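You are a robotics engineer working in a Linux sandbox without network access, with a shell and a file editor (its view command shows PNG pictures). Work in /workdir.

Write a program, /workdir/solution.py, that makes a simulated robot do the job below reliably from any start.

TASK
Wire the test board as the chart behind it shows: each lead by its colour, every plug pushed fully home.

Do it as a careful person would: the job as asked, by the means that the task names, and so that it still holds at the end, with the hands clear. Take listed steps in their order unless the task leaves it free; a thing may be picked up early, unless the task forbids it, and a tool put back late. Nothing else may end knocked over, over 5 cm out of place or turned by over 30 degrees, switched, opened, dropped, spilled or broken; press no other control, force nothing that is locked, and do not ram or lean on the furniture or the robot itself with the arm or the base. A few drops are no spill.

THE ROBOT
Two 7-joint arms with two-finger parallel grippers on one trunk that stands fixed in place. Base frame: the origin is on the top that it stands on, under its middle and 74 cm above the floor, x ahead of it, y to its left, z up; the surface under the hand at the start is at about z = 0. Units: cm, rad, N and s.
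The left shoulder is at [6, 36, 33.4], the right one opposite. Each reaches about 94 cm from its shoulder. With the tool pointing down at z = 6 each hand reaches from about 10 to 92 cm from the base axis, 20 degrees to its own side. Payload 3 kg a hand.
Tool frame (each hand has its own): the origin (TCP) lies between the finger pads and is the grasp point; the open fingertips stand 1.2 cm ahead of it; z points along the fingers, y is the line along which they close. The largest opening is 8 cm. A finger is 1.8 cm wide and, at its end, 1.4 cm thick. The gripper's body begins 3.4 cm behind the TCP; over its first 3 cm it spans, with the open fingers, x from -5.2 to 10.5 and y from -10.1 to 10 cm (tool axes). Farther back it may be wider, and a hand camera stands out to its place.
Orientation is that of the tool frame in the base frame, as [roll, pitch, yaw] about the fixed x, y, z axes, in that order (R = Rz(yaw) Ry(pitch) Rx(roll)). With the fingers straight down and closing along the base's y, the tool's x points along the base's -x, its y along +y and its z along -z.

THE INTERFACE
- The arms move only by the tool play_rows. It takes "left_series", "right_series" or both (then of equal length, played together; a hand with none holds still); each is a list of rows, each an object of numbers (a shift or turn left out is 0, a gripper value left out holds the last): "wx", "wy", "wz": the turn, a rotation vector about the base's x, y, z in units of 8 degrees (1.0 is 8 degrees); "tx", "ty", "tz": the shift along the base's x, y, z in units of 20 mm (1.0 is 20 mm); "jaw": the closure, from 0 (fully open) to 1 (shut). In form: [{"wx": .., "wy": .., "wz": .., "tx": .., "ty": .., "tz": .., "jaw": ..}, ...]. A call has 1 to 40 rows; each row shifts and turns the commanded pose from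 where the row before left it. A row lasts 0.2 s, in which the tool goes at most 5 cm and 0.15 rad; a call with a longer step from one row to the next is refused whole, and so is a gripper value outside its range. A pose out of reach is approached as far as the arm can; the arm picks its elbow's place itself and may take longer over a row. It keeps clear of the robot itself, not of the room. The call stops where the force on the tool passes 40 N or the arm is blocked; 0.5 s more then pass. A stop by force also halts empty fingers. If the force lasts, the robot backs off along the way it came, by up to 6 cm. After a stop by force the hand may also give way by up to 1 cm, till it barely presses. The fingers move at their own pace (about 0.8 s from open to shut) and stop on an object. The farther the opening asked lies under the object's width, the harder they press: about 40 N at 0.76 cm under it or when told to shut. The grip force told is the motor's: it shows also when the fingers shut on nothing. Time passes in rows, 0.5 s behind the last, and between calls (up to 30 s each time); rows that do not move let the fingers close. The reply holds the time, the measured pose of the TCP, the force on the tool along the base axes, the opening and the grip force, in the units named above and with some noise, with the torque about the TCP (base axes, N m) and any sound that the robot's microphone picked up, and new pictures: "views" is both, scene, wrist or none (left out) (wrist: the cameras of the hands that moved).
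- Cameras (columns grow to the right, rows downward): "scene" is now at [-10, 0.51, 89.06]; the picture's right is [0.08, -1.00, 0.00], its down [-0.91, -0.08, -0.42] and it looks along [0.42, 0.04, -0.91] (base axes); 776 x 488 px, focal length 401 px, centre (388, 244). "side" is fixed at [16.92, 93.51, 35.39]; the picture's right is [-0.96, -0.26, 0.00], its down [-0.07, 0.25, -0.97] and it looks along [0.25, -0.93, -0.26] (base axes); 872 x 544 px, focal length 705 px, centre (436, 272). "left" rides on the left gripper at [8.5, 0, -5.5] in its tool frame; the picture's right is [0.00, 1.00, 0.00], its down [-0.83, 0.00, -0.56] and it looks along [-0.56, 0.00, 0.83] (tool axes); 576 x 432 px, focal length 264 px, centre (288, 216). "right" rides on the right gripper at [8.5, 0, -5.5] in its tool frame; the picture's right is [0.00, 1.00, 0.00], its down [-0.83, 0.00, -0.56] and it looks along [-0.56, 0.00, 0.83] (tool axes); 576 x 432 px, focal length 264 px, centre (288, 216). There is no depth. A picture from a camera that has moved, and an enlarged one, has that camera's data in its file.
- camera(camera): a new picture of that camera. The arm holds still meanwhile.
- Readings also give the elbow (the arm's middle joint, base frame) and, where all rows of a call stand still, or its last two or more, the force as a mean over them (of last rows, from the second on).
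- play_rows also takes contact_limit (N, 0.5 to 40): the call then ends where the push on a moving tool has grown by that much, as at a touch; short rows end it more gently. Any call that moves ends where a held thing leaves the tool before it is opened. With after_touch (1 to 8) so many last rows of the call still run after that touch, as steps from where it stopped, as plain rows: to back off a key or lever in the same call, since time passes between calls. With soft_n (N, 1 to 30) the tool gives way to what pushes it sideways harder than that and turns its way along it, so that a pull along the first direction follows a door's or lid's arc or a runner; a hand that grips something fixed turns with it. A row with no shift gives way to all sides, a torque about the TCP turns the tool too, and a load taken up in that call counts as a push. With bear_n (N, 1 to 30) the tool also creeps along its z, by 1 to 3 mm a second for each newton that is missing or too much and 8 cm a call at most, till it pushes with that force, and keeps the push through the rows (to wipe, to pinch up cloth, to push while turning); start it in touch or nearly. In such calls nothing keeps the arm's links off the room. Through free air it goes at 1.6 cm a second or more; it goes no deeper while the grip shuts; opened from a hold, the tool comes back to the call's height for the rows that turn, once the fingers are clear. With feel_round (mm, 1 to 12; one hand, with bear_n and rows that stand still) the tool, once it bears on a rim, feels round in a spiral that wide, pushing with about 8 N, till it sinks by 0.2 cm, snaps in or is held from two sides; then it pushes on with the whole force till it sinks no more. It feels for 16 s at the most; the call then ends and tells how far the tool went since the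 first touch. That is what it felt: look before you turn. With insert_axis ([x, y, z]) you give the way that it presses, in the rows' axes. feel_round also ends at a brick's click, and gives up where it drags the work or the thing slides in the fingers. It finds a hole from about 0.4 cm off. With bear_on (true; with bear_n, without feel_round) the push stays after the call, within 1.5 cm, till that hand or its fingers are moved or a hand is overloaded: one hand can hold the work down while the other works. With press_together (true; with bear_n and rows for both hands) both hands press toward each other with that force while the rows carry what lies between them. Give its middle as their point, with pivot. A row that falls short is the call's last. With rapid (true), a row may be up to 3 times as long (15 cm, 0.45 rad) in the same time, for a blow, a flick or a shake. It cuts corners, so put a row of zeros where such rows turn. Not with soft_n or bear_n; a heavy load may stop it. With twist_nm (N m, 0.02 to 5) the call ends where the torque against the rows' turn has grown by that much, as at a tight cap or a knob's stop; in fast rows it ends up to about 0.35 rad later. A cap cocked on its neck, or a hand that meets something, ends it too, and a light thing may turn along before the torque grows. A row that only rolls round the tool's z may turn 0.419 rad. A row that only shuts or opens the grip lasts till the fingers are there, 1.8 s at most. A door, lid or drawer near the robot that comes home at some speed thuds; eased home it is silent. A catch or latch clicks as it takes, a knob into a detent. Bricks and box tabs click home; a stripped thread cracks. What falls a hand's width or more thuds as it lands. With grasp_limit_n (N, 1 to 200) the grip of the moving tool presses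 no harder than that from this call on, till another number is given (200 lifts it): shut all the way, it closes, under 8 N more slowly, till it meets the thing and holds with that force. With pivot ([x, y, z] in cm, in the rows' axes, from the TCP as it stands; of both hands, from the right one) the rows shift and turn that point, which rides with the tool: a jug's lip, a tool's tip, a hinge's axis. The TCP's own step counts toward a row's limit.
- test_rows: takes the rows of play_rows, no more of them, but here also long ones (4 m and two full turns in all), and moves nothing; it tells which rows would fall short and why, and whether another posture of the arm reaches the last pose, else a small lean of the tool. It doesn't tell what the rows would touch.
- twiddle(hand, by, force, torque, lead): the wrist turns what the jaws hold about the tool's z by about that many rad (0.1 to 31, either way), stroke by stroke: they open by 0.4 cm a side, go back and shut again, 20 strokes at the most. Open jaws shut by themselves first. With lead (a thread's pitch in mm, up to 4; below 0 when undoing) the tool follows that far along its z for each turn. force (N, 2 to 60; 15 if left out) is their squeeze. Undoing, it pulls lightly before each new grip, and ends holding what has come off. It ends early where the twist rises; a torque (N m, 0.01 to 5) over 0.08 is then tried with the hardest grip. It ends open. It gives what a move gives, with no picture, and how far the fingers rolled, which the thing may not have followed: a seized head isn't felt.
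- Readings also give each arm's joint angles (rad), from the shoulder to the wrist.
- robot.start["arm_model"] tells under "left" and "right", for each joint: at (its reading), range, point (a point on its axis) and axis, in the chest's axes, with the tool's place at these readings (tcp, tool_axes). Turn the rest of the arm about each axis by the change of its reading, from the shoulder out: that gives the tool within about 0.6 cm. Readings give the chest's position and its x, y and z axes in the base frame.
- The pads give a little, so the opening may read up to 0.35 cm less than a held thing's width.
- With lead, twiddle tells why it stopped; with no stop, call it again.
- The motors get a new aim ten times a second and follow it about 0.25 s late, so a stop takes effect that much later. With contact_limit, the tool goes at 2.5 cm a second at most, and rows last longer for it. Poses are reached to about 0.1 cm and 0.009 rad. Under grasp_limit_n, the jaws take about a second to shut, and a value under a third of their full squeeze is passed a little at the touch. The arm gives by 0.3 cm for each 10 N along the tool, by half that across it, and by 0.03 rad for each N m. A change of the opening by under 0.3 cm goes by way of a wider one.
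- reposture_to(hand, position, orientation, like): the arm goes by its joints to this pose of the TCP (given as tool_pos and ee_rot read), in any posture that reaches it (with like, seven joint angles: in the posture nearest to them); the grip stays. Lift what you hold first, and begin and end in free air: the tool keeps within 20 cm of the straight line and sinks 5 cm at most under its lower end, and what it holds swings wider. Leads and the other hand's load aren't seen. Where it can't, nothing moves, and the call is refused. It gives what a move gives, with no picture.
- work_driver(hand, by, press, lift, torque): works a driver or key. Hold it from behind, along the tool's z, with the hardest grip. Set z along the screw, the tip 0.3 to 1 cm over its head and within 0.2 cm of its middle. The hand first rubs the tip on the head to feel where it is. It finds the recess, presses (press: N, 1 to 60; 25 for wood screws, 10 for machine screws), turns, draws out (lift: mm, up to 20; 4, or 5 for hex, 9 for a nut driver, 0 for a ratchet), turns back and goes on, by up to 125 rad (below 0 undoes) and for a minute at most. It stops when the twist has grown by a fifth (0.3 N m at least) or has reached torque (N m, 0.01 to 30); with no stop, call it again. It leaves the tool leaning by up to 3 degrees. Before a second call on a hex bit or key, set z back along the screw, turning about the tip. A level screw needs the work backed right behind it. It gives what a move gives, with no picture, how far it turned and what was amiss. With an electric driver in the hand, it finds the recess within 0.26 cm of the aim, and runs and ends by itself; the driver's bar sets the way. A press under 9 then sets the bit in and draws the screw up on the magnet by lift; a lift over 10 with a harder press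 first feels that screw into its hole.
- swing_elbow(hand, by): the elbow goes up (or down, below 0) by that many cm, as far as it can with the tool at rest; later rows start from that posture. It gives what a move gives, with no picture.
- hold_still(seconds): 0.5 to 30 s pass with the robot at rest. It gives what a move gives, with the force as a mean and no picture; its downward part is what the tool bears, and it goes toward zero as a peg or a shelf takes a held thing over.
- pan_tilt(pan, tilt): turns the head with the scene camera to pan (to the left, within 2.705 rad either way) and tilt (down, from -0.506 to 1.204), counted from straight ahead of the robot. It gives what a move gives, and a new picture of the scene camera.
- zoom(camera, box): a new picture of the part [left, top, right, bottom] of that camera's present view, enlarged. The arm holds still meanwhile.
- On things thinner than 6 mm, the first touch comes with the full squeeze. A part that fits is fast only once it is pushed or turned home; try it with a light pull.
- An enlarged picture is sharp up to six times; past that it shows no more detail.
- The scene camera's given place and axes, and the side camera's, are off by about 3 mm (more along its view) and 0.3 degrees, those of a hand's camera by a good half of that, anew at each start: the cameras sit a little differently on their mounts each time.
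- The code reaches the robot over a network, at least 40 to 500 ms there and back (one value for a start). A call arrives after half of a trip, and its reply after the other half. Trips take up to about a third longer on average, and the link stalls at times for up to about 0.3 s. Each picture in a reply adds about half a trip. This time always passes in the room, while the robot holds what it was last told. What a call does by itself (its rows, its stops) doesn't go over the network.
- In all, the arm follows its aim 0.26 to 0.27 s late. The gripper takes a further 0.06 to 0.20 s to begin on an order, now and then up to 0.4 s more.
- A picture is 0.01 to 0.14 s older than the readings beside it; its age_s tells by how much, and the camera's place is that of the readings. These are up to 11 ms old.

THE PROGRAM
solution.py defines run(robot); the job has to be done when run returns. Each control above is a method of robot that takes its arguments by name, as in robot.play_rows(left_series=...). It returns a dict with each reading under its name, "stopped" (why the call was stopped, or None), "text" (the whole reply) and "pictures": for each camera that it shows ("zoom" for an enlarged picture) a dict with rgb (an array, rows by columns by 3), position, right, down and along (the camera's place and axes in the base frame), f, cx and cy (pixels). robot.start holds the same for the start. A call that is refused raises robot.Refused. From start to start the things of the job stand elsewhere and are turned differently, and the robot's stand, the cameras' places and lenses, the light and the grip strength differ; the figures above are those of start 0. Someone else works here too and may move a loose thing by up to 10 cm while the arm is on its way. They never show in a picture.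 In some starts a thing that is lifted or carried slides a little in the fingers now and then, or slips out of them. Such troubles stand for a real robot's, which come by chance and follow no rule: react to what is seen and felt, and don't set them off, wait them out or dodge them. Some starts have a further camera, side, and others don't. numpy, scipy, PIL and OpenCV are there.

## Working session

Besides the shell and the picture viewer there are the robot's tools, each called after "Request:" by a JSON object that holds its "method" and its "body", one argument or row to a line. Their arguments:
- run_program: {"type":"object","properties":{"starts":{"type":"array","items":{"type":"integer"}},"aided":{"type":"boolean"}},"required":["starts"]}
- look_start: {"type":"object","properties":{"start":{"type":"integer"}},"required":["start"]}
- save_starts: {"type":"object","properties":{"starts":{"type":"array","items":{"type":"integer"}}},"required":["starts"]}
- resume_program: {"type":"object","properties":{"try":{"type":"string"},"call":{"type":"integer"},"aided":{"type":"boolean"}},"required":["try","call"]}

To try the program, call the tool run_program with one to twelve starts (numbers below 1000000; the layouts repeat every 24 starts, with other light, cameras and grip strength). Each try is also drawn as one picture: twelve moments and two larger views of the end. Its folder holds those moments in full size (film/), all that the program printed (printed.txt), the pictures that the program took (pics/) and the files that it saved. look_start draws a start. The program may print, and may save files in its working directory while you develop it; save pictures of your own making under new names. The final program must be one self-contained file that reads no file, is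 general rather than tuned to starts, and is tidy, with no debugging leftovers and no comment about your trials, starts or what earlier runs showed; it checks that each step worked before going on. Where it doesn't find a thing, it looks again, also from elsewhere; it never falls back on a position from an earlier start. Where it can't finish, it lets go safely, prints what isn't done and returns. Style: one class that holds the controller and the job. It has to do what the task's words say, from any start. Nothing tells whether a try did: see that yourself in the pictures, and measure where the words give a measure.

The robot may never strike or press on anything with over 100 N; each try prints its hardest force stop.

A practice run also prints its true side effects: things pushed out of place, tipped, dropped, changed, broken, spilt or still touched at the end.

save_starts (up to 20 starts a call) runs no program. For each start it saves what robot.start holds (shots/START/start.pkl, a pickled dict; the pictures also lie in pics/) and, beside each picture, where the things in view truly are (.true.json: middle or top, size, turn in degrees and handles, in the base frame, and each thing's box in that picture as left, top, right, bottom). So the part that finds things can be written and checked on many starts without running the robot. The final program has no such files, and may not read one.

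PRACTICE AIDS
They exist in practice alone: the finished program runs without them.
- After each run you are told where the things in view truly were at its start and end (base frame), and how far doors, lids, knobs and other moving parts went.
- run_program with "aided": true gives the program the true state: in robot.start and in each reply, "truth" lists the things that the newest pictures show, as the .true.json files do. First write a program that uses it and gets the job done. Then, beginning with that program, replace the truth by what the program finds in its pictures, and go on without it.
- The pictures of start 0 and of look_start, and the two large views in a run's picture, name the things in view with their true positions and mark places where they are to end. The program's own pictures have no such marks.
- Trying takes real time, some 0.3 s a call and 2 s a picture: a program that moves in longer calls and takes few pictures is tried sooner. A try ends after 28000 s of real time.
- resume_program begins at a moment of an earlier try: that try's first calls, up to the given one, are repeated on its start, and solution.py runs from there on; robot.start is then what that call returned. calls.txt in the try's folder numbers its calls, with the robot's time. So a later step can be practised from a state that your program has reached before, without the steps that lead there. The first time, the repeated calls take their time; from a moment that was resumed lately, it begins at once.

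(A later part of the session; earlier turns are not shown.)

View /workdir/v/a.png

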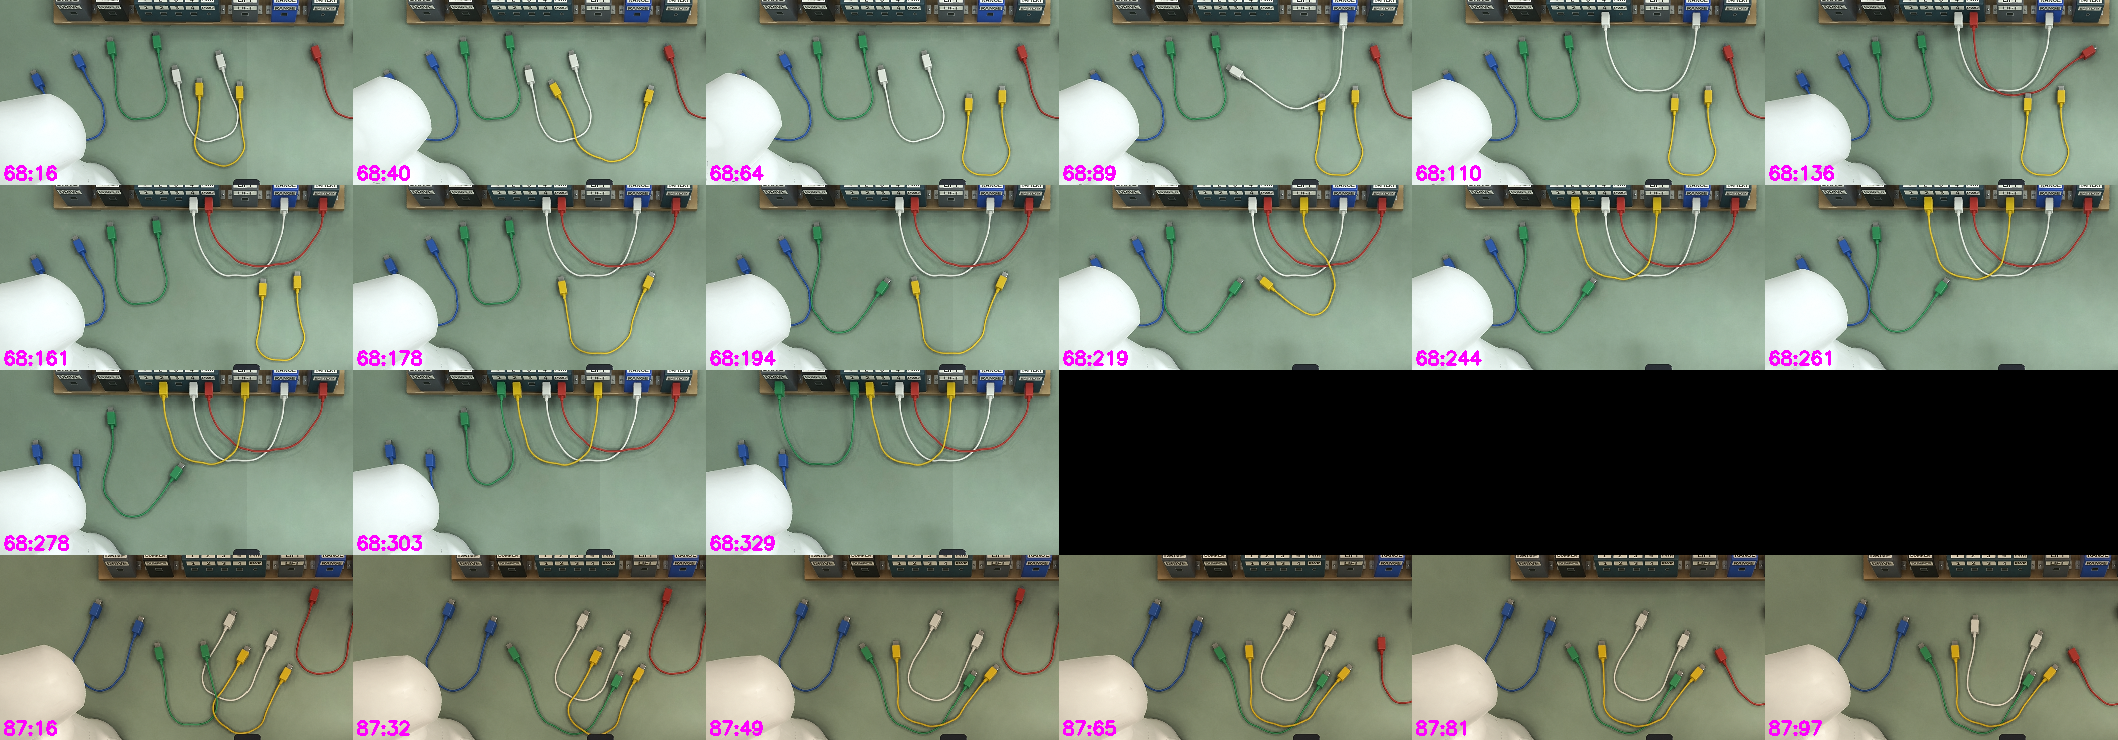

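```bash
cd /workdir && grep -h -B3 -A2 "play_rows.*force" runs/022_start62/log.txt | cut -c1-220; grep -e "^11[3-9] " runs/022_start62/joints.txt; grep -h -B2 "play_rows.*force" runs/022_start87/log.txt | grep -v -e "changed by" | cut -c1-200 | head -12; echo; grep -B3 -A1 "held back" runs/023_start68/log.txt | cut -c1-200;  grep -e "^25[0-3] " runs/023_start68/joints.txt; grep -B4 "too little room" runs/023_start68/log.txt | cut -c1-220
```

```text
[17] > shift rL(32,-15) l 6.8 ->(25,-14) sk0.00 ln0.21 bk0.35 sl1.5 cl0.30 g0.0
[20]    fit [ 0.    0.12 -0.  ] 0.89 err [ 0.36  0.14 -0.05] tilt 90 rise -0.0
[23] set_opening 1.61
[25]     play_rows left [24.77, -14.0, 1.73] [-0.1, 0.1, -0.1] 1.61 the force on the tool changed by as much as was asked; the c  
[26] set_opening 3.23
[28] set_opening 5.76
--
[111] plugs r(25,-14,-2|y18) r(31,-25,-11) y(21,-10,1) y(28,-19,-3) g(35,23,-29|b15) g(30,14,-30) b(36,40,-0) b(36,29,-3|g10)
[112] > shift yL(21,-10) l 4.0 ->(26,-2) sk0.00 ln0.21 bk0.35 sl1.5 cl0.30 g0.0
[115]    fit [-0.    0.21 -0.01] 0.92 err [ 0.16  0.15 -0.14] tilt 90 rise 0.0
[117]     play_rows left [20.32, -9.21, 1.4] [0.2, 0.3, 1.5] 3.23 the force on the tool passed its limit at 40 N (the readings  
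[118] set_opening 1.66
[121] set_opening 3.22
--
[299] > shift bL(34,38) l 13.7 ->(38,44) sk0.00 ln-0.25 bk0.35 sl1.5 cl0.30 g0.9
[302]    fit [ 0.29  0.49 -0.02] 0.90 err [-0.04  0.18 -0.13] tilt 90 rise 0.0
[305] set_opening 1.60
[307]     play_rows left [38.09, 44.54, 1.76] [-0.5, -0.1, 0.9] 1.6 the force on the tool changed by as much as was asked; the c  
[308] set_opening 3.20
[310] set_opening 5.70
--
[372] gap_at 0.14
[372] > press_home ({colour=red across=-28.07 home=False} 0.14)
[375] set_opening 0.97
[376]     play_rows left [40.11, -26.2, 4.55] [-0.9, -0.5, 0.9] 0.98 the force on the tool changed by as much as was asked; the c  
[380]    fit [-0.06  0.09  0.  ] 0.88 err [ 0.5   0.2  -0.21] tilt 87 rise 0.0
[380] gap_at 0.06
113 l [20.18, -9.8, 9.76] [1.691, 0.264, -0.387, 2.489, -0.298, 0.375, 1.618] [0.1, 0.2, -0.4] 3.23
116 l [20.38, -9.44, 6.97] [1.703, 0.344, -0.4, 2.491, -0.26, 0.293, 1.588] [0.0, -0.3, -0.2] 3.23
117 l [20.32, -9.21, 1.4] [1.665, 0.511, -0.354, 2.456, -0.229, 0.162, 1.597] [0.2, 0.3, 1.5] 3.23
118 l [20.32, -9.2, 1.4] [1.665, 0.511, -0.353, 2.456, -0.229, 0.162, 1.597] [1.2, -0.1, 0.2] 1.66
119 l [26.01, -1.88, 3.7] [1.581, 0.386, -0.463, 2.637, -0.332, 0.073, 1.491] [-0.3, 0.0, -0.2] 1.58
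[87]    fit [-0.05 -0.2  -0.02] 0.89 err [ 0.21 -0.11 -0.3 ] tilt 90 rise -0.0
[90] set_opening 1.60
--
[281] plugs y(33,1,-76|g4w-2) g(35,2,-38|y9w-2)
[282] > draw_aside gR(35,2) r 22.3 ->(23,19) sk-0.40 ln0.21 bk4.0 sl1.4 cl0.20 g12.0
[287] set_opening 0.32
--
[299] > draw_aside gR(35,2) r 7.9 ->(17,19) sk0.00 ln0.0 bk10.0 sl1.4 cl0.20 g5.0
[304] set_opening 0.31
--
[316] > draw_aside yL(31,2) r 15.7 ->(21,4) sk0.00 ln0.0 bk6.0 sl1.4 cl0.20 g4.1
[321] set_opening 0.44

[248]    fit [-0.13  0.03  0.01] 0.89 err [-0.01  0.09  0.15] tilt 90 rise 0.0
[251] set_opening 1.62
[252]     play_rows left [35.71, 37.93, 1.56] [-1.8, -0.8, 0.3] 1.62 the force on the tool changed by as much as was asked; the c  
[252] ! the blue lead was held back on its way
[255] set_opening 3.20
250 l [35.72, 37.88, 1.57] [-0.405, 0.276, 0.274, 2.838, -0.002, 0.274, 0.312] [-0.3, 0.1, 0.2] 3.22
251 l [35.73, 37.88, 1.56] [-0.403, 0.278, 0.271, 2.833, -0.003, 0.288, 0.314] [1.0, -0.7, 0.5] 1.62
252 l [35.71, 37.93, 1.56] [-0.384, 0.274, 0.257, 2.833, 0.017, 0.286, 0.298] [-1.8, -0.8, 0.3] 1.62
253 l [35.46, 37.94, 6.81] [-0.422, 0.04, 0.337, 2.885, 0.162, 0.457, 0.204] [0.3, -0.2, -0.2] 1.62
[373] > wire bR(38,46) l 2.2 sk0.00 ln0.21 bk0.35 sl1.5 cl0.30 g1.0
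[378] measure [44.83 15.09  4.22]
[380]     left hand would fall short: row 4, 5 (row 4: joint 4 at its end (1 is at the shoulder); short by 7.6 cm and 0.0 rad; another posture of the arm reaches the last pose)
[381]     left hand would fall short: row 4, 5, 8, 9, 10 (row 4: joint 4 at its end (1 is at the shoulder); short by 7.6 cm and 0.0 rad; another posture of the arm reaches the last pose)
[381] ! the left arm has too little room to carry the blue plug
```

```bash
cd /workdir && ls && wc -l src/* && cat build.sh && cat src/10_head.py
```

```text
act.sh
base.py
build.sh
cx.py
drag.py
ed.py
exp1.py
exp2.py
exp3.py
exp_base.py
ids.py
kin.py
lay24.py
lg.sh
lib.py
mont.py
off.py
outl.py
outl2.py
p1.txt
p2.txt
pics
plan_sim.py
refit.py
runs
shots
showf.py
showfit.py
showmaps.py
solution.py
src
src_v1
src_v2
src_v3
src_v4
src_v5
start0
t1.py
t2.py
t3.py
t4.py
t5.py
t6.py
v
why.py
why2.py
   64 src/10_head.py
  459 src/20_vision.py
  827 src/30_job.py
  108 src/90_dev.py
 1458 total
#!/bin/sh
cd /workdir
if [ "$1" = final ]; then cat src/10_head.py src/20_vision.py src/30_job.py > solution.py
else cat src/10_head.py src/20_vision.py src/30_job.py src/90_dev.py $1 > solution.py; fi
python -c "import ast;ast.parse(open('solution.py').read());exec(open('src/10_head.py').read()+open('src/20_vision.py').read()+open('src/30_job.py').read())"
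"""Wires the test board as the chart behind it shows.

The head camera reads the chart and the sockets' labels and maps the leads on the table.
The hand cameras measure the sockets and each plug, on the table and in the fingers.
Lengths are in cm, angles in rad, forces in N.
"""
from itertools import permutations, product
from types import SimpleNamespace

import cv2
import numpy as np
from scipy.ndimage import distance_transform_edt, median_filter
from scipy.optimize import linear_sum_assignment
from scipy.spatial.transform import Rotation

HANDS = ("left", "right")
OTHER = {"left": "right", "right": "left"}
UP = np.array([0.0, 0.0, 1.0])
TOOL_DOWN = np.diag([-1.0, 1.0, -1.0])

# Colours as (log R/G, log B/G), counted from the table's own, which cancels a camera's cast.
TINTS = {"red": (1.05, 0.04), "yellow": (0.28, -1.35), "green": (-0.77, -0.31),
         "blue": (-0.41, 0.74), "white": (0.11, 0.09)}
COLOURS = list(TINTS)

# A plug's own axes: x toward its tip, z up; the origin is the middle of its body.
BODY = np.array([1.4, 0.85, 0.75])      # half sizes
BEVEL = 0.16
BOOT_END = 2.4                          # behind the origin
TIP_LENGTH = {"square": 1.28, "round": 1.0}
CABLE = 34.6                            # from boot to boot
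SLACK = 25.0                            # how far apart two plugs can be with no pull on the cable

# The board's own axes: depth into its front, across to the left, up.
SOCKET_Z, DEVICE_TOP, KNOB_TOP, PLANK_TOP = 4.0, 7.0, 8.4, 1.0
LABEL_DEPTH, PLANK_LIP = 1.0, 0.5
OUTLINE = {"square": (1.34, 0.95), "round": (0.72, 0.72)}

# The map of the table: a view from straight above.
MAP_X, MAP_Y, MAP_SCALE = (4.0, 58.0), (-60.0, 60.0), 10

# The hand.
ROW_KEYS = ("tx", "ty", "tz", "wx", "wy", "wz")
LEAN = 0.21                             # of the fingers toward the board, so that the hand clears it
FINGER_END, FINGER_HALF, FINGER_THICK = 1.25, 0.9, 1.42
HELD_WIDTH, ON_SIDE = (1.52, 1.72), (1.35, 1.52)
SHOULDER = {"left": (6.0, 36.0, 33.4), "right": (6.0, -36.0, 33.4)}
WRIST_BACK, WRIST_ASIDE = 20.7, 8.8     # from the TCP to the wrist's centre
PARK = {"left": (40.0, 62.0, 42.0), "right": (40.0, -62.0, 42.0)}
FLIGHT_Z, CARRY_Z, HIGH_Z = 12.0, 6.8, 16.0
GENTLE = 3.5                            # a pull that leaves a plug in its socket

# Ways to take a plug, the plainest first: cost, skew of the hand against the plug, its lean,
# how far behind the plug's middle it grips, and how much wider than the plug it opens.
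BODY_GRIPS = sorted(
    (4 * skew ** 2 + abs(skew) + lean_cost + back_cost + slack_cost, skew, lean, back, slack)
    for skew in np.linspace(-0.6, 0.6, 9)
    for lean, lean_cost in ((LEAN, 0.0), (0.12, 0.3), (0.31, 0.2), (0.42, 0.5), (0.0, 0.1), (-0.25, 0.3))
    for back, back_cost in ((0.35, 0.0), (0.85, 0.4))
    for slack, slack_cost in ((1.5, 0.0), (0.8, 0.3)))
WIRING_GRIPS = [grip for grip in BODY_GRIPS if grip[2] > 0.1]
CABLE_GRIPS = sorted(
    (2.5 + 2 * skew ** 2 + abs(lean) + 0.25 * back, skew, lean, back, 1.4)
    for skew in np.linspace(-0.8, 0.8, 5) for lean in (0.0, LEAN, 0.4) for back in np.arange(3.0, 12.0))
```

```bash
cd /workdir && cat src/20_vision.py
```

```text
# ---------------------------------------------------------------- geometry

def wrap(angle):
    return (angle + np.pi) % (2 * np.pi) - np.pi


def heading(yaw):
    return np.stack([np.cos(yaw), np.sin(yaw), np.zeros_like(yaw)], -1)


def turned(yaw, rise=0.0, roll=0.0):
    """Axes whose x points along yaw and is raised by rise."""
    angles = np.stack(np.broadcast_arrays(roll, -np.asarray(rise), yaw), -1)
    return Rotation.from_euler("xyz", angles).as_matrix()


def tool_axes(yaw, lean=0.0):
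    """Fingers down, their tips leaning along yaw, the camera trailing."""
    return turned(yaw, lean) @ TOOL_DOWN


def at_height(points, z):
    return points * (1 - UP) + z * UP


def cube(half):
    """Six points round the origin that span a ball of this radius."""
    return half * np.vstack([np.eye(3), -np.eye(3)])


def project(pic, points):
    rel = np.asarray(points, float) - pic["position"]
    depth = np.maximum(rel @ pic["along"], 1e-3)
    return np.stack([pic["cx"] + pic["f"] * (rel @ pic["right"]) / depth,
                     pic["cy"] + pic["f"] * (rel @ pic["down"]) / depth], -1)


def triangulate(pics, pixels):
    """The point nearest to the rays of these pixels, and by how much it misses them."""
    rays = np.array([pic["along"] + ((u - pic["cx"]) * pic["right"] + (v - pic["cy"]) * pic["down"]) / pic["f"]
                     for pic, (u, v) in zip(pics, pixels)])
    across = np.array([np.eye(3) - np.outer(ray, ray) / (ray @ ray) for ray in rays])
    eyes = np.array([pic["position"] for pic in pics])
    point = np.linalg.solve(across.sum(0), np.einsum("nij,nj->i", across, eyes))
    return point, np.linalg.norm(np.einsum("nij,nj->ni", across, point - eyes), axis=1).max()


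def sample(image, pixels, outside=0.0):
    """The image's values at pixel positions given as an array of rows by columns by 2."""
    pixels = (np.clip(pixels, -1e4, 1e4) - 0.5).astype(np.float32)
    return cv2.remap(image, pixels[..., 0], pixels[..., 1], cv2.INTER_LINEAR,
                     borderMode=cv2.BORDER_CONSTANT, borderValue=(outside,) * 4)


def map_pixels(points):
    points = np.asarray(points, float)
    return np.stack([MAP_Y[1] - points[..., 1], MAP_X[1] - points[..., 0]], -1) * MAP_SCALE


def map_points(z):
    xs = MAP_X[1] - (np.arange((MAP_X[1] - MAP_X[0]) * MAP_SCALE) + 0.5) / MAP_SCALE
    ys = MAP_Y[1] - (np.arange((MAP_Y[1] - MAP_Y[0]) * MAP_SCALE) + 0.5) / MAP_SCALE
    x, y = np.meshgrid(xs, ys, indexing="ij")
    return np.stack([x, y, np.full_like(x, z)], -1)


def lattice(xs, ys, z=0.0):
    """The points of a level grid, as a list."""
    return np.array([(x, y, z) for x in xs for y in ys], float)


# ---------------------------------------------------------------- colours

def ramp(value, low, high):
    return np.clip((value - low) / (high - low), 0, 1)


def usual_shade(colours):
    """The log colour that most of these pixels have, counted from their green so that shadows don't matter."""
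    log = np.log(colours.reshape(-1, 3) + 4.0)
    return np.nanmedian(log - log[:, 1:2], 0)


def table_shade(pic):
    """The log colour of the table in front of the board."""
    spots = lattice(np.arange(20, 42, 0.7), np.arange(-34, 34, 0.7))
    return usual_shade(sample(pic["rgb"].astype(np.float32), project(pic, spots)[None], np.nan))


def tints(rgb, shade):
    """Per pixel: log R/G and log B/G, each less the table's, and log brightness."""
    log = np.log(np.asarray(rgb, np.float32) + 4) - shade.astype(np.float32)
    return np.stack([log[..., 0] - log[..., 1], log[..., 2] - log[..., 1], log.mean(-1)], -1)


def likeness(tint, target):
    """From 0 to 1: how well each pixel matches a colour, in any light."""
    size = np.hypot(*target)
    along = (tint[..., 0] * target[0] + tint[..., 1] * target[1]) / size
    aside = np.abs(tint[..., 0] * target[1] - tint[..., 1] * target[0]) / size
    if size < 0.2:
        match = ramp(along, 0.03, 0.09) * ramp(along, 0.34, 0.24) * ramp(aside, 0.17, 0.1)
    else:
        match = ramp(along, 0.2 * size, 0.6 * size) * ramp(aside - 0.25 * along, 0.18, 0.08)
    return match.astype(np.float32)


def plug_view(pic, shade, colour, centre):
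    """Four values a pixel: how well it may show the plug near centre, and its log colour."""
    rgb = cv2.GaussianBlur(pic["rgb"].astype(np.float32), (0, 0), 1.0)
    tint = tints(rgb, shade)
    core = sample(tint, project(pic, centre + 0.5 * (np.indices((3, 3, 3)).reshape(3, -1).T - 1))[None])[0]
    brightness = tint[..., 2] - np.percentile(core[:, 2], 70)
    if colour == "white":
        match = ramp(np.linalg.norm(tint[..., :2] - TINTS[colour], axis=-1), 0.2, 0.07) * ramp(brightness, -0.65, -0.3)
    else:
        match = likeness(tint, np.multiply(TINTS[colour], 0.7)) * ramp(brightness, -1.2, -0.7)
    return np.dstack([match, np.log(rgb + 8)]).astype(np.float32)


# ---------------------------------------------------------------- chart and labels

def lettering(rgb, corners):
    """The word inside a light quadrilateral, scaled to a standard size, and its shape."""
    corners = np.float32(corners)
    width = np.linalg.norm(corners[1] - corners[0]) / np.linalg.norm(corners[3] - corners[0])
    size = (int(60 * width), 60)
    frame = np.float32([(0, 0), (size[0], 0), size, (0, size[1])])
    grey = cv2.warpPerspective(cv2.cvtColor(rgb, cv2.COLOR_RGB2GRAY),
                               cv2.getPerspectiveTransform(corners, frame), size)[5:-5, 4:-4]
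    paper, dark = np.percentile(grey, 80), np.percentile(grey, 2)
    if paper - dark < 20:
        return None
    ink = ramp(grey.astype(np.float32), paper, dark).astype(np.float32)
    moments = cv2.moments(ramp(ink, 0.35, 0.7))
    middle = np.array([moments["m10"], moments["m01"]]) / moments["m00"] + 0.5
    spread = np.sqrt(np.array([moments["mu20"], moments["mu02"]]) / moments["m00"]) + 1e-3
    steps = np.stack(np.meshgrid(np.linspace(-2.1, 2.1, 90), np.linspace(-1.8, 1.8, 24)), -1)
    word = cv2.GaussianBlur(sample(cv2.blur(ink, (2, 2)), middle + steps * spread), (0, 0), 1.3)
    word = (word - word.mean()).ravel()
    return SimpleNamespace(ink=word / np.linalg.norm(word), shape=np.log(spread[0] / spread[1]))


def same_word(one, other):
    return float(one.ink @ other.ink) - 0.3 * max(0.0, abs(one.shape - other.shape) - 0.2)


def quadrilaterals(mask, least_area, most_area):
    """Corners, clockwise from the top left, of the four-sided patches of a mask."""
    count, parts, stats, _ = cv2.connectedComponentsWithStats(mask.astype(np.uint8), connectivity=4)
    found = []
    for index in range(1, count):
        left, top, width, height, area = stats[index]
        inside = 0 < left < mask.shape[1] - width and 0 < top < mask.shape[0] - height
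        if not inside or not 0.4 * least_area < area < most_area or width > 8 * height:
            continue
        rows, columns = np.nonzero(parts[top:top + height, left:left + width] == index)
        hull = cv2.convexHull(np.stack([columns + left, rows + top], 1).astype(np.float32))[:, 0]
        corners = hull[np.argmax(hull @ np.array([(-1, 1, 1, -1), (-1, -1, 1, 1)]), 0)]
        hull_area = cv2.contourArea(hull)
        shortest = np.linalg.norm(corners - np.roll(corners, 1, 0), axis=1).min()
        if shortest > 10 and least_area < hull_area < min(most_area, 1.15 * cv2.contourArea(corners)):
            found.append(corners)
    return found


def read_chart(pic):
    """The chart's rows, each a colour with the two words that it joins."""
    rgb = pic["rgb"]
    grey = cv2.GaussianBlur(cv2.cvtColor(rgb, cv2.COLOR_RGB2GRAY), (0, 0), 0.6).astype(np.float32)
    paper = cv2.morphologyEx(grey, cv2.MORPH_CLOSE, np.ones((15, 15), np.uint8))
    light = (grey > 0.86 * paper) & (grey > 0.75 * np.median(grey))
    boxes = [(box, lettering(rgb, box)) for box in quadrilaterals(light, 1100, 9000)]
    boxes = [(box, word) for box, word in boxes if word and np.ptp(box[:, 1]) > 20]
    rows = []
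    for box, word in boxes:
        start, height = box[1:3].mean(0), np.ptp(box[:, 1])
        for other, other_word in boxes:
            span = other[[0, 3]].mean(0) - start
            if span[0] < 3 * height or abs(span[1]) > 0.5 * height:
                continue
            band = start + np.linspace(0.15, 0.85, 15)[None, :, None] * span + 0.5
            beside = band + (0, 0.38 * height)
            colour, blank = (np.median(np.log(sample(rgb, line)[0] + 4.0), 0) for line in (band, beside))
            tint = tints(np.exp(colour) - 4, blank)[:2] + TINTS["white"]
            name = min(TINTS, key=lambda name: np.linalg.norm(tint - TINTS[name]))
            rows.append(SimpleNamespace(colour=name, words=(word, other_word)))
    return rows


def read_labels(pic, middle):
    """The labels on the devices' tops about this point: their places and words."""
    scale = 25
    ahead, across = np.meshgrid(-np.arange(-9, 9, 1 / scale), -np.arange(-19, 19, 1 / scale), indexing="ij")
    points = np.stack([middle[0] + ahead, middle[1] + across, np.full_like(ahead, DEVICE_TOP)], -1)
    pixels = project(pic, points)
    rgb = sample(pic["rgb"], pixels)
    white = rgb.min(2).astype(np.float32)
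    light = white > 0.62 * cv2.dilate(cv2.blur(white, (5, 5)), np.ones((scale, scale), np.uint8))
    light &= white > 0.55 * np.percentile(white, 97)
    labels = []
    for box in quadrilaterals(light, 2.2 * scale ** 2, 7.5 * scale ** 2):
        column, row = np.round(box.mean(0)).astype(int)
        width, height = (np.linalg.norm(box[k] - box[0]) / scale for k in (1, 3))
        whole = 12 < pixels[row, [int(box[0, 0]), int(box[1, 0])], 0].min() and \
            pixels[row, int(box[1, 0]), 0] < pic["rgb"].shape[1] - 12
        word = lettering(rgb, box)
        if whole and word and 1.0 < height < 1.5 and 2.3 < width < 5.4:
            labels.append(SimpleNamespace(place=points[row, column], word=word))
    return labels


def find_outline(pic, centre, yaw, shape, window):
    """The pixel at the middle of a socket's bright outline near centre, and its contrast."""
    scale, half = 40, 1.0
    steps = np.arange(-round((window + half) * scale), round((window + half) * scale) + 1) / scale
    across = turned(yaw)[:, 1]
    points = centre + steps[None, :, None] * across + steps[:, None, None] * UP
    grey = sample(np.log(pic["rgb"].mean(2, dtype=np.float32) + 10), project(pic, points), 4.0)
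    offsets = np.abs(np.arange(-half * scale, half * scale + 1) / scale)
    z, y = np.meshgrid(offsets, offsets, indexing="ij")
    width, height = OUTLINE[shape]
    off_line = np.hypot(y, z) - width / 2 if shape == "round" else np.maximum(y - width / 2, z - height / 2)
    line, margin = np.exp(-(off_line / 0.06) ** 2), np.exp(-(off_line / 0.16) ** 2)
    kernel = (line / line.sum() - margin / margin.sum()).astype(np.float32)
    ridge = np.minimum(cv2.morphologyEx(grey, cv2.MORPH_TOPHAT, np.ones((11, 11), np.uint8)), 0.45)
    response = cv2.matchTemplate(ridge, kernel, cv2.TM_CCORR)
    peak = np.unravel_index(np.argmax(response), response.shape)
    near = np.maximum(response - 0.75 * response[peak], 0)
    rows, columns = np.indices(response.shape)
    near *= np.hypot(rows - peak[0], columns - peak[1]) < 6
    if near.sum() <= 0:
        return project(pic, centre), 0.0
    shift = [(near * index).sum() / near.sum() / scale - window for index in (rows, columns)]
    return project(pic, centre + shift[0] * UP + shift[1] * across), float(response[peak])


# ---------------------------------------------------------------- plugs and cables

def colour_maps(views, shade, covered):
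    """For each colour, where on the table's map it shows. A view is a picture and its rows in use."""
    points = map_points(0.7)
    tint = np.zeros(points.shape, np.float32)
    seen = np.zeros(points.shape[:2], np.float32)
    for pic, rows in views:
        pixels = project(pic, points)
        margin = np.minimum(pixels, (pic["rgb"].shape[1], rows) - pixels).min(-1)
        better = (margin > np.maximum(seen, 1.5)) & ~covered
        rgb = cv2.GaussianBlur(pic["rgb"].astype(np.float32), (0, 0), 0.6)
        tint[better], seen[better] = tints(sample(rgb, pixels), shade)[better], margin[better]
    nearest_seen = distance_transform_edt(seen[2::5, 2::5] == 0, return_distances=False, return_indices=True)
    ground = median_filter(tint[2::5, 2::5][tuple(nearest_seen)], (15, 17, 1))
    tint -= cv2.resize(ground, seen.shape[::-1])
    maps = {name: likeness(tint, target) * (seen > 0) for name, target in TINTS.items()}
    maps["white"] *= ramp(tint[..., 2], 0.05, 0.2)
    return maps


def plug_pattern():
    """Spots round a plug seen from above, weighted by whether its colour belongs there."""
    groups = [(lattice(np.linspace(-1.15, 1.15, 6), np.linspace(-0.6, 0.6, 4)), 1.0),
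              (lattice(np.linspace(-3.2, -1.7, 5), [0.0]), 0.35),
              (lattice(np.linspace(-1.2, 1.2, 5), [-1.35, 1.35]), -0.5),
              (lattice([-2.2, -2.6], [-0.8, 0.8]), -0.25),
              (lattice([2.1], [-0.8, 0.0, 0.8]), -0.1),
              (lattice([3.3, 3.8], [-0.2, 0.0, 0.2]), -0.2)]
    return (np.concatenate([spots for spots, _ in groups]),
            np.concatenate([np.full(len(spots), weight / len(spots)) for spots, weight in groups]))


def find_plugs(mask, colour):
    """The plugs in one colour's map, the clearest first."""
    thickness = cv2.distanceTransform((mask > 0.4).astype(np.uint8), cv2.DIST_L2, 5) / MAP_SCALE
    ridge = (thickness > 0.45) & (thickness > cv2.dilate(thickness, np.ones((5, 5), np.uint8)) - 0.12)
    centres = map_points(BODY[2])[ridge & (thickness < 2.0)]
    centres = centres[::1 + len(centres) // 1500]
    if not len(centres):
        return []
    spots, weights = plug_pattern()
    yaws = np.radians(np.arange(-180, 180, 4))
    scores = np.stack([sample(mask, map_pixels(centres[:, None] + spots @ turned(yaw).T)) @ weights
                       for yaw in yaws], 1)
    plugs = []
    while scores.max() > 0.62:
        best, turn = np.unravel_index(np.argmax(scores), scores.shape)
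        near = np.linalg.norm(centres - centres[best], axis=1) < 1.5
        share = np.maximum(scores - scores[best, turn] + 0.04, 0) * near[:, None]
        share *= np.abs(wrap(yaws - yaws[turn])) < 0.5
        plugs.append(SimpleNamespace(
            colour=colour, score=float(scores[best, turn]), centre=share.sum(1) @ centres / share.sum(),
            yaw=float(np.angle(share.sum(0) @ np.exp(1j * yaws)))))
        offsets = np.abs((centres - plugs[-1].centre) @ turned(plugs[-1].yaw))
        scores[near | ((offsets[:, 0] < 3.6) & (offsets[:, 1] < 1.3))] = 0
    return plugs


def trace_cable(maps, plug, length):
    """Points every half cm along a plug's cable, also under other leads, and the yaw toward the plug."""
    support = cv2.GaussianBlur(np.maximum(maps[plug.colour], 0.5 * np.max(list(maps.values()), 0)), (0, 0), 1.2)
    points, yaws = (plug.centre - 1.5 * heading(plug.yaw))[None, None], np.array([[plug.yaw]])
    scores, bends = np.zeros(1), np.linspace(-0.32, 0.32, 9)
    for _ in range(int(2 * length)):
        turns = yaws[:, -1:] + bends
        ahead = points[:, -1:] - 0.5 * heading(turns)
        totals = (scores[:, None] + sample(support, map_pixels(ahead)) - 3 * bends ** 2).ravel()
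        ranked = np.argsort(-totals)
        states = np.round(np.dstack([ahead[..., :2], turns]).reshape(-1, 3)[ranked] / 0.1)
        best = ranked[np.sort(np.unique(states, axis=0, return_index=True)[1])[:200]]
        points = np.concatenate([points[best // len(bends)], ahead.reshape(-1, 1, 3)[best]], 1)
        yaws, scores = np.c_[yaws[best // len(bends)], turns.ravel()[best]], totals[best]
    count = 2 + np.argmax(np.cumsum(sample(maps[plug.colour], map_pixels(points[:1, 1:]))[0] - 0.15))
    return points[0, :count], yaws[0, :count]


def crossings(maps, upper, lower):
    """How far behind each plug the upper one's cable crosses over the lower one's: there the upper colour shows."""
    fine = [np.linspace(plug.line[:-1], plug.line[1:], 5, endpoint=False, axis=1).reshape(-1, 3) for plug in (upper, lower)]
    shown = [sample(maps[plug.colour], map_pixels(points)[None])[0] for plug, points in zip((upper, lower), fine)]
    close = np.linalg.norm(fine[0][:, None] - fine[1], axis=-1) < 0.15
    count, patches = cv2.connectedComponents(close.astype(np.uint8))
    for index in range(1, count):
        places = np.nonzero(patches == index)
        over, under = (values[where].min() / (np.median(values) + 0.1) for values, where in zip(shown, places))
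        if over > max(under, 0.3):
            yield 0.1 * np.mean(places, 1) - 2.5


def leftward(line, points):
    """How far each point lies to the left of a line that runs from a plug's tip along its cable."""
    index = np.argmin(np.linalg.norm(points[:, None] - line[:-1], axis=-1), 1)
    ahead = line[index] - line[index + 1]
    return np.cross(ahead, points - line[index])[:, 2] / np.linalg.norm(ahead, axis=1)


def cable_shapes(centres, yaw, other, side):
    """How a springy cable lies from a plug at each of these centres to its other end.

    side is 1 if that plug is the lead's left one, else -1.
    """
    share = (np.arange(34) + 0.5) / 34
    bows = np.stack([np.sin(np.pi * share), np.sin(2 * np.pi * share)])
    starts, end = centres - BOOT_END * heading(yaw), other.centre - BOOT_END * heading(other.yaw)
    plain = yaw + np.pi + (wrap(other.yaw - yaw) + side * np.pi) * share
    amounts = np.zeros((len(centres), 2))
    for _ in range(12):
        steps = CABLE / len(share) * heading(plain + amounts @ bows)
        slopes = (bows @ np.cross(UP, steps))[..., :2]
        miss = (end - starts - steps.sum(1))[:, :2, None]
        change = np.linalg.solve(slopes @ slopes.transpose(0, 2, 1) + 5 * np.eye(2), slopes @ miss)[..., 0]
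        amounts += np.clip(change, -0.4, 0.4)
    return starts[:, None] + np.cumsum(steps, 1) - steps / 2


def distance_map(points, filled=False):
    """For each place on the map, how far it is from this line; below zero inside a filled one."""
    drawn = np.zeros(map_points(0.0).shape[:2], np.uint8)
    line = [np.round(map_pixels(points)).astype(np.int32)]
    cv2.fillPoly(drawn, line, 1) if filled else cv2.polylines(drawn, line, False, 1)
    return (cv2.distanceTransform(1 - drawn, cv2.DIST_L2, 5) - cv2.distanceTransform(drawn, cv2.DIST_L2, 5)) / MAP_SCALE


def nearest(distances, lines):
    """The least value of a distance map along each of these lines."""
    return sample(distances, map_pixels(lines), 50.0).min(1)


def box_edges():
    """Spots on the edges of a plug's body, short of its bevel, and each edge's direction."""
    spots, ways = [], []
    for axis, way in enumerate(np.eye(3)):
        for corner in ((0, -1, -1), (0, -1, 1), (0, 1, -1), (0, 1, 1)):
            for step in np.linspace(-1, 1, 8):
                spots.append((np.roll(corner, axis) + step * way) * (BODY - BEVEL))
                ways.append(way)
    return np.array(spots), np.array(ways)


def outline_match(pic, view, centres, axes, margin):
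    """For each pose of a plug's body: how well its outline parts the plug from the rest."""
    spots, ways = box_edges()
    eye = np.einsum("nji,nj->ni", axes, pic["position"] - centres)
    normals = np.cross(ways, eye[:, None] - spots)
    normals /= np.linalg.norm(normals, axis=-1, keepdims=True)
    outward = np.sign(spots) * (1 - ways)
    normals *= np.sign((normals * outward).sum(-1, keepdims=True))
    on_rim = ramp((normals * outward + ways).min(-1), -0.06, 0.0)
    inside, outside = (
        sample(view, project(pic, centres[:, None] + (spots + reach * normals) @ axes.transpose(0, 2, 1)))
        for reach in (BEVEL - margin, BEVEL + margin))
    step = np.tanh(np.linalg.norm((inside - outside)[..., 1:], axis=-1) / 0.5)
    parting = inside[..., 0] - outside[..., 0] + step * ramp(inside[..., 0], -0.2, 0.5)
    return 0.5 * (parting * on_rim).sum(1) / np.maximum(on_rim.sum(1), 1)


def fit_plug(pic, shade, colour, poses, spread):
    """The pose of a plug's body that best fits the picture, with its score from 0 to 1.

    poses turns rows of parameters into centres and axes; zero is the pose that is expected,
    and spread tells how far from it each parameter is likely to be.
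    """
    random = np.random.default_rng(0)
    mean, scatter = np.zeros(len(spread)), np.eye(len(spread))
    expected = poses(mean[None])[0][0]
    view = plug_view(pic, shade, colour, expected)
    scale = pic["f"] / np.linalg.norm(expected - pic["position"])
    for margin in (0.3, 0.22, 0.16, 0.12, 0.09, 0.07, 0.05, 0.05, 0.05):
        trials = random.multivariate_normal(mean, scatter, 600)
        blurred = cv2.GaussianBlur(view, (0, 0), 0.5 * margin * scale)
        scores = outline_match(pic, blurred, *poses(trials * spread), margin)
        best = trials[np.argsort(scores - 0.015 * np.log1p(trials ** 2).sum(1))[-45:]]
        mean, scatter = best.mean(0), 1.6 * np.cov(best.T) + 1e-5 * np.eye(len(spread))
    centres, axes = poses(mean[None] * spread)
    score = outline_match(pic, view, centres, axes, 0.08)[0]
    return SimpleNamespace(centre=centres[0], axes=axes[0], values=mean * spread, score=float(score))


# ---------------------------------------------------------------- the hand

def hand_points(opening):
    """Points on the underside of the gripper and its camera, in the tool's frame."""
    fingers = opening / 2 + np.array([0.0, 0.7, FINGER_THICK])
    return np.concatenate([
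        lattice((-FINGER_HALF, 0.0, FINGER_HALF), np.r_[fingers, -fingers], FINGER_END),
        lattice((-1.1, 0.0, 1.1), np.linspace(-1, 1, 11) * (opening / 2 + 2.4), -2.2),
        lattice((-1.8, 0.0, 1.8), np.linspace(-10.1, 10.1, 21), -3.4),
        lattice((-2.6, 2.6), np.linspace(-10.1, 10.1, 21), -6.5),
        lattice((-5.3, -3.8, -2.3), (-1.7, 0.0, 1.7), -4.3),
        lattice((6.0, 8.0, 9.6), (-2.2, 0.0, 2.2), -5.0),
        lattice((10.9,), (-2.2, 0.0, 2.2), -6.9)])


def strain(hand, position, axes):
    """How far a pose takes an arm beyond its easy range: folded up, stretched out or at the other arm."""
    wrist = position - WRIST_BACK * axes[:, 2]
    own, other = (wrist - SHOULDER[side] for side in (hand, OTHER[hand]))
    reach = np.hypot(np.linalg.norm(own[..., :2], axis=-1) - WRIST_ASIDE, own[..., 2])
    return (1.2 * ramp(reach, 30.0, 22.0) + 8 * ramp(reach, 23.0, 19.0) + 1.2 * ramp(reach, 66.0, 70.0)
            + 8 * ramp(reach, 70.0, 74.0) + 8 * ramp(np.linalg.norm(other[..., :2], axis=-1), 20.0, 16.0))


def finger_prints(opening):
    """The ground that the fingers stand on and sweep as they close, x along their lean."""
    across = np.arange(0.8, opening / 2 + FINGER_THICK + 0.3, 0.2)
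    return lattice(np.linspace(-1.0, 1.4, 11), np.r_[across, -across])


def grip_pose(plug, grip):
    """Completes a grip with the tool's pose and opening for a plug that lies there."""
    if grip.back < BODY[0]:
        grip.yaw, half = plug.yaw + grip.skew, BODY[1]
        point = plug.centre - grip.back * heading(grip.yaw)
    else:
        index = min(int(2 * grip.back) - 3, len(plug.cable) - 1)
        point, grip.yaw, half = plug.cable[index], plug.yaws[index] + grip.skew, 0.3
    grip.axes = tool_axes(grip.yaw, grip.lean)
    grip.position = at_height(point, grip.clear + FINGER_END * np.cos(grip.lean) + FINGER_HALF * abs(np.sin(grip.lean)))
    grip.opening = 2 * (half + FINGER_HALF * abs(np.sin(grip.skew))) / np.cos(grip.skew) + grip.slack
    return grip
```

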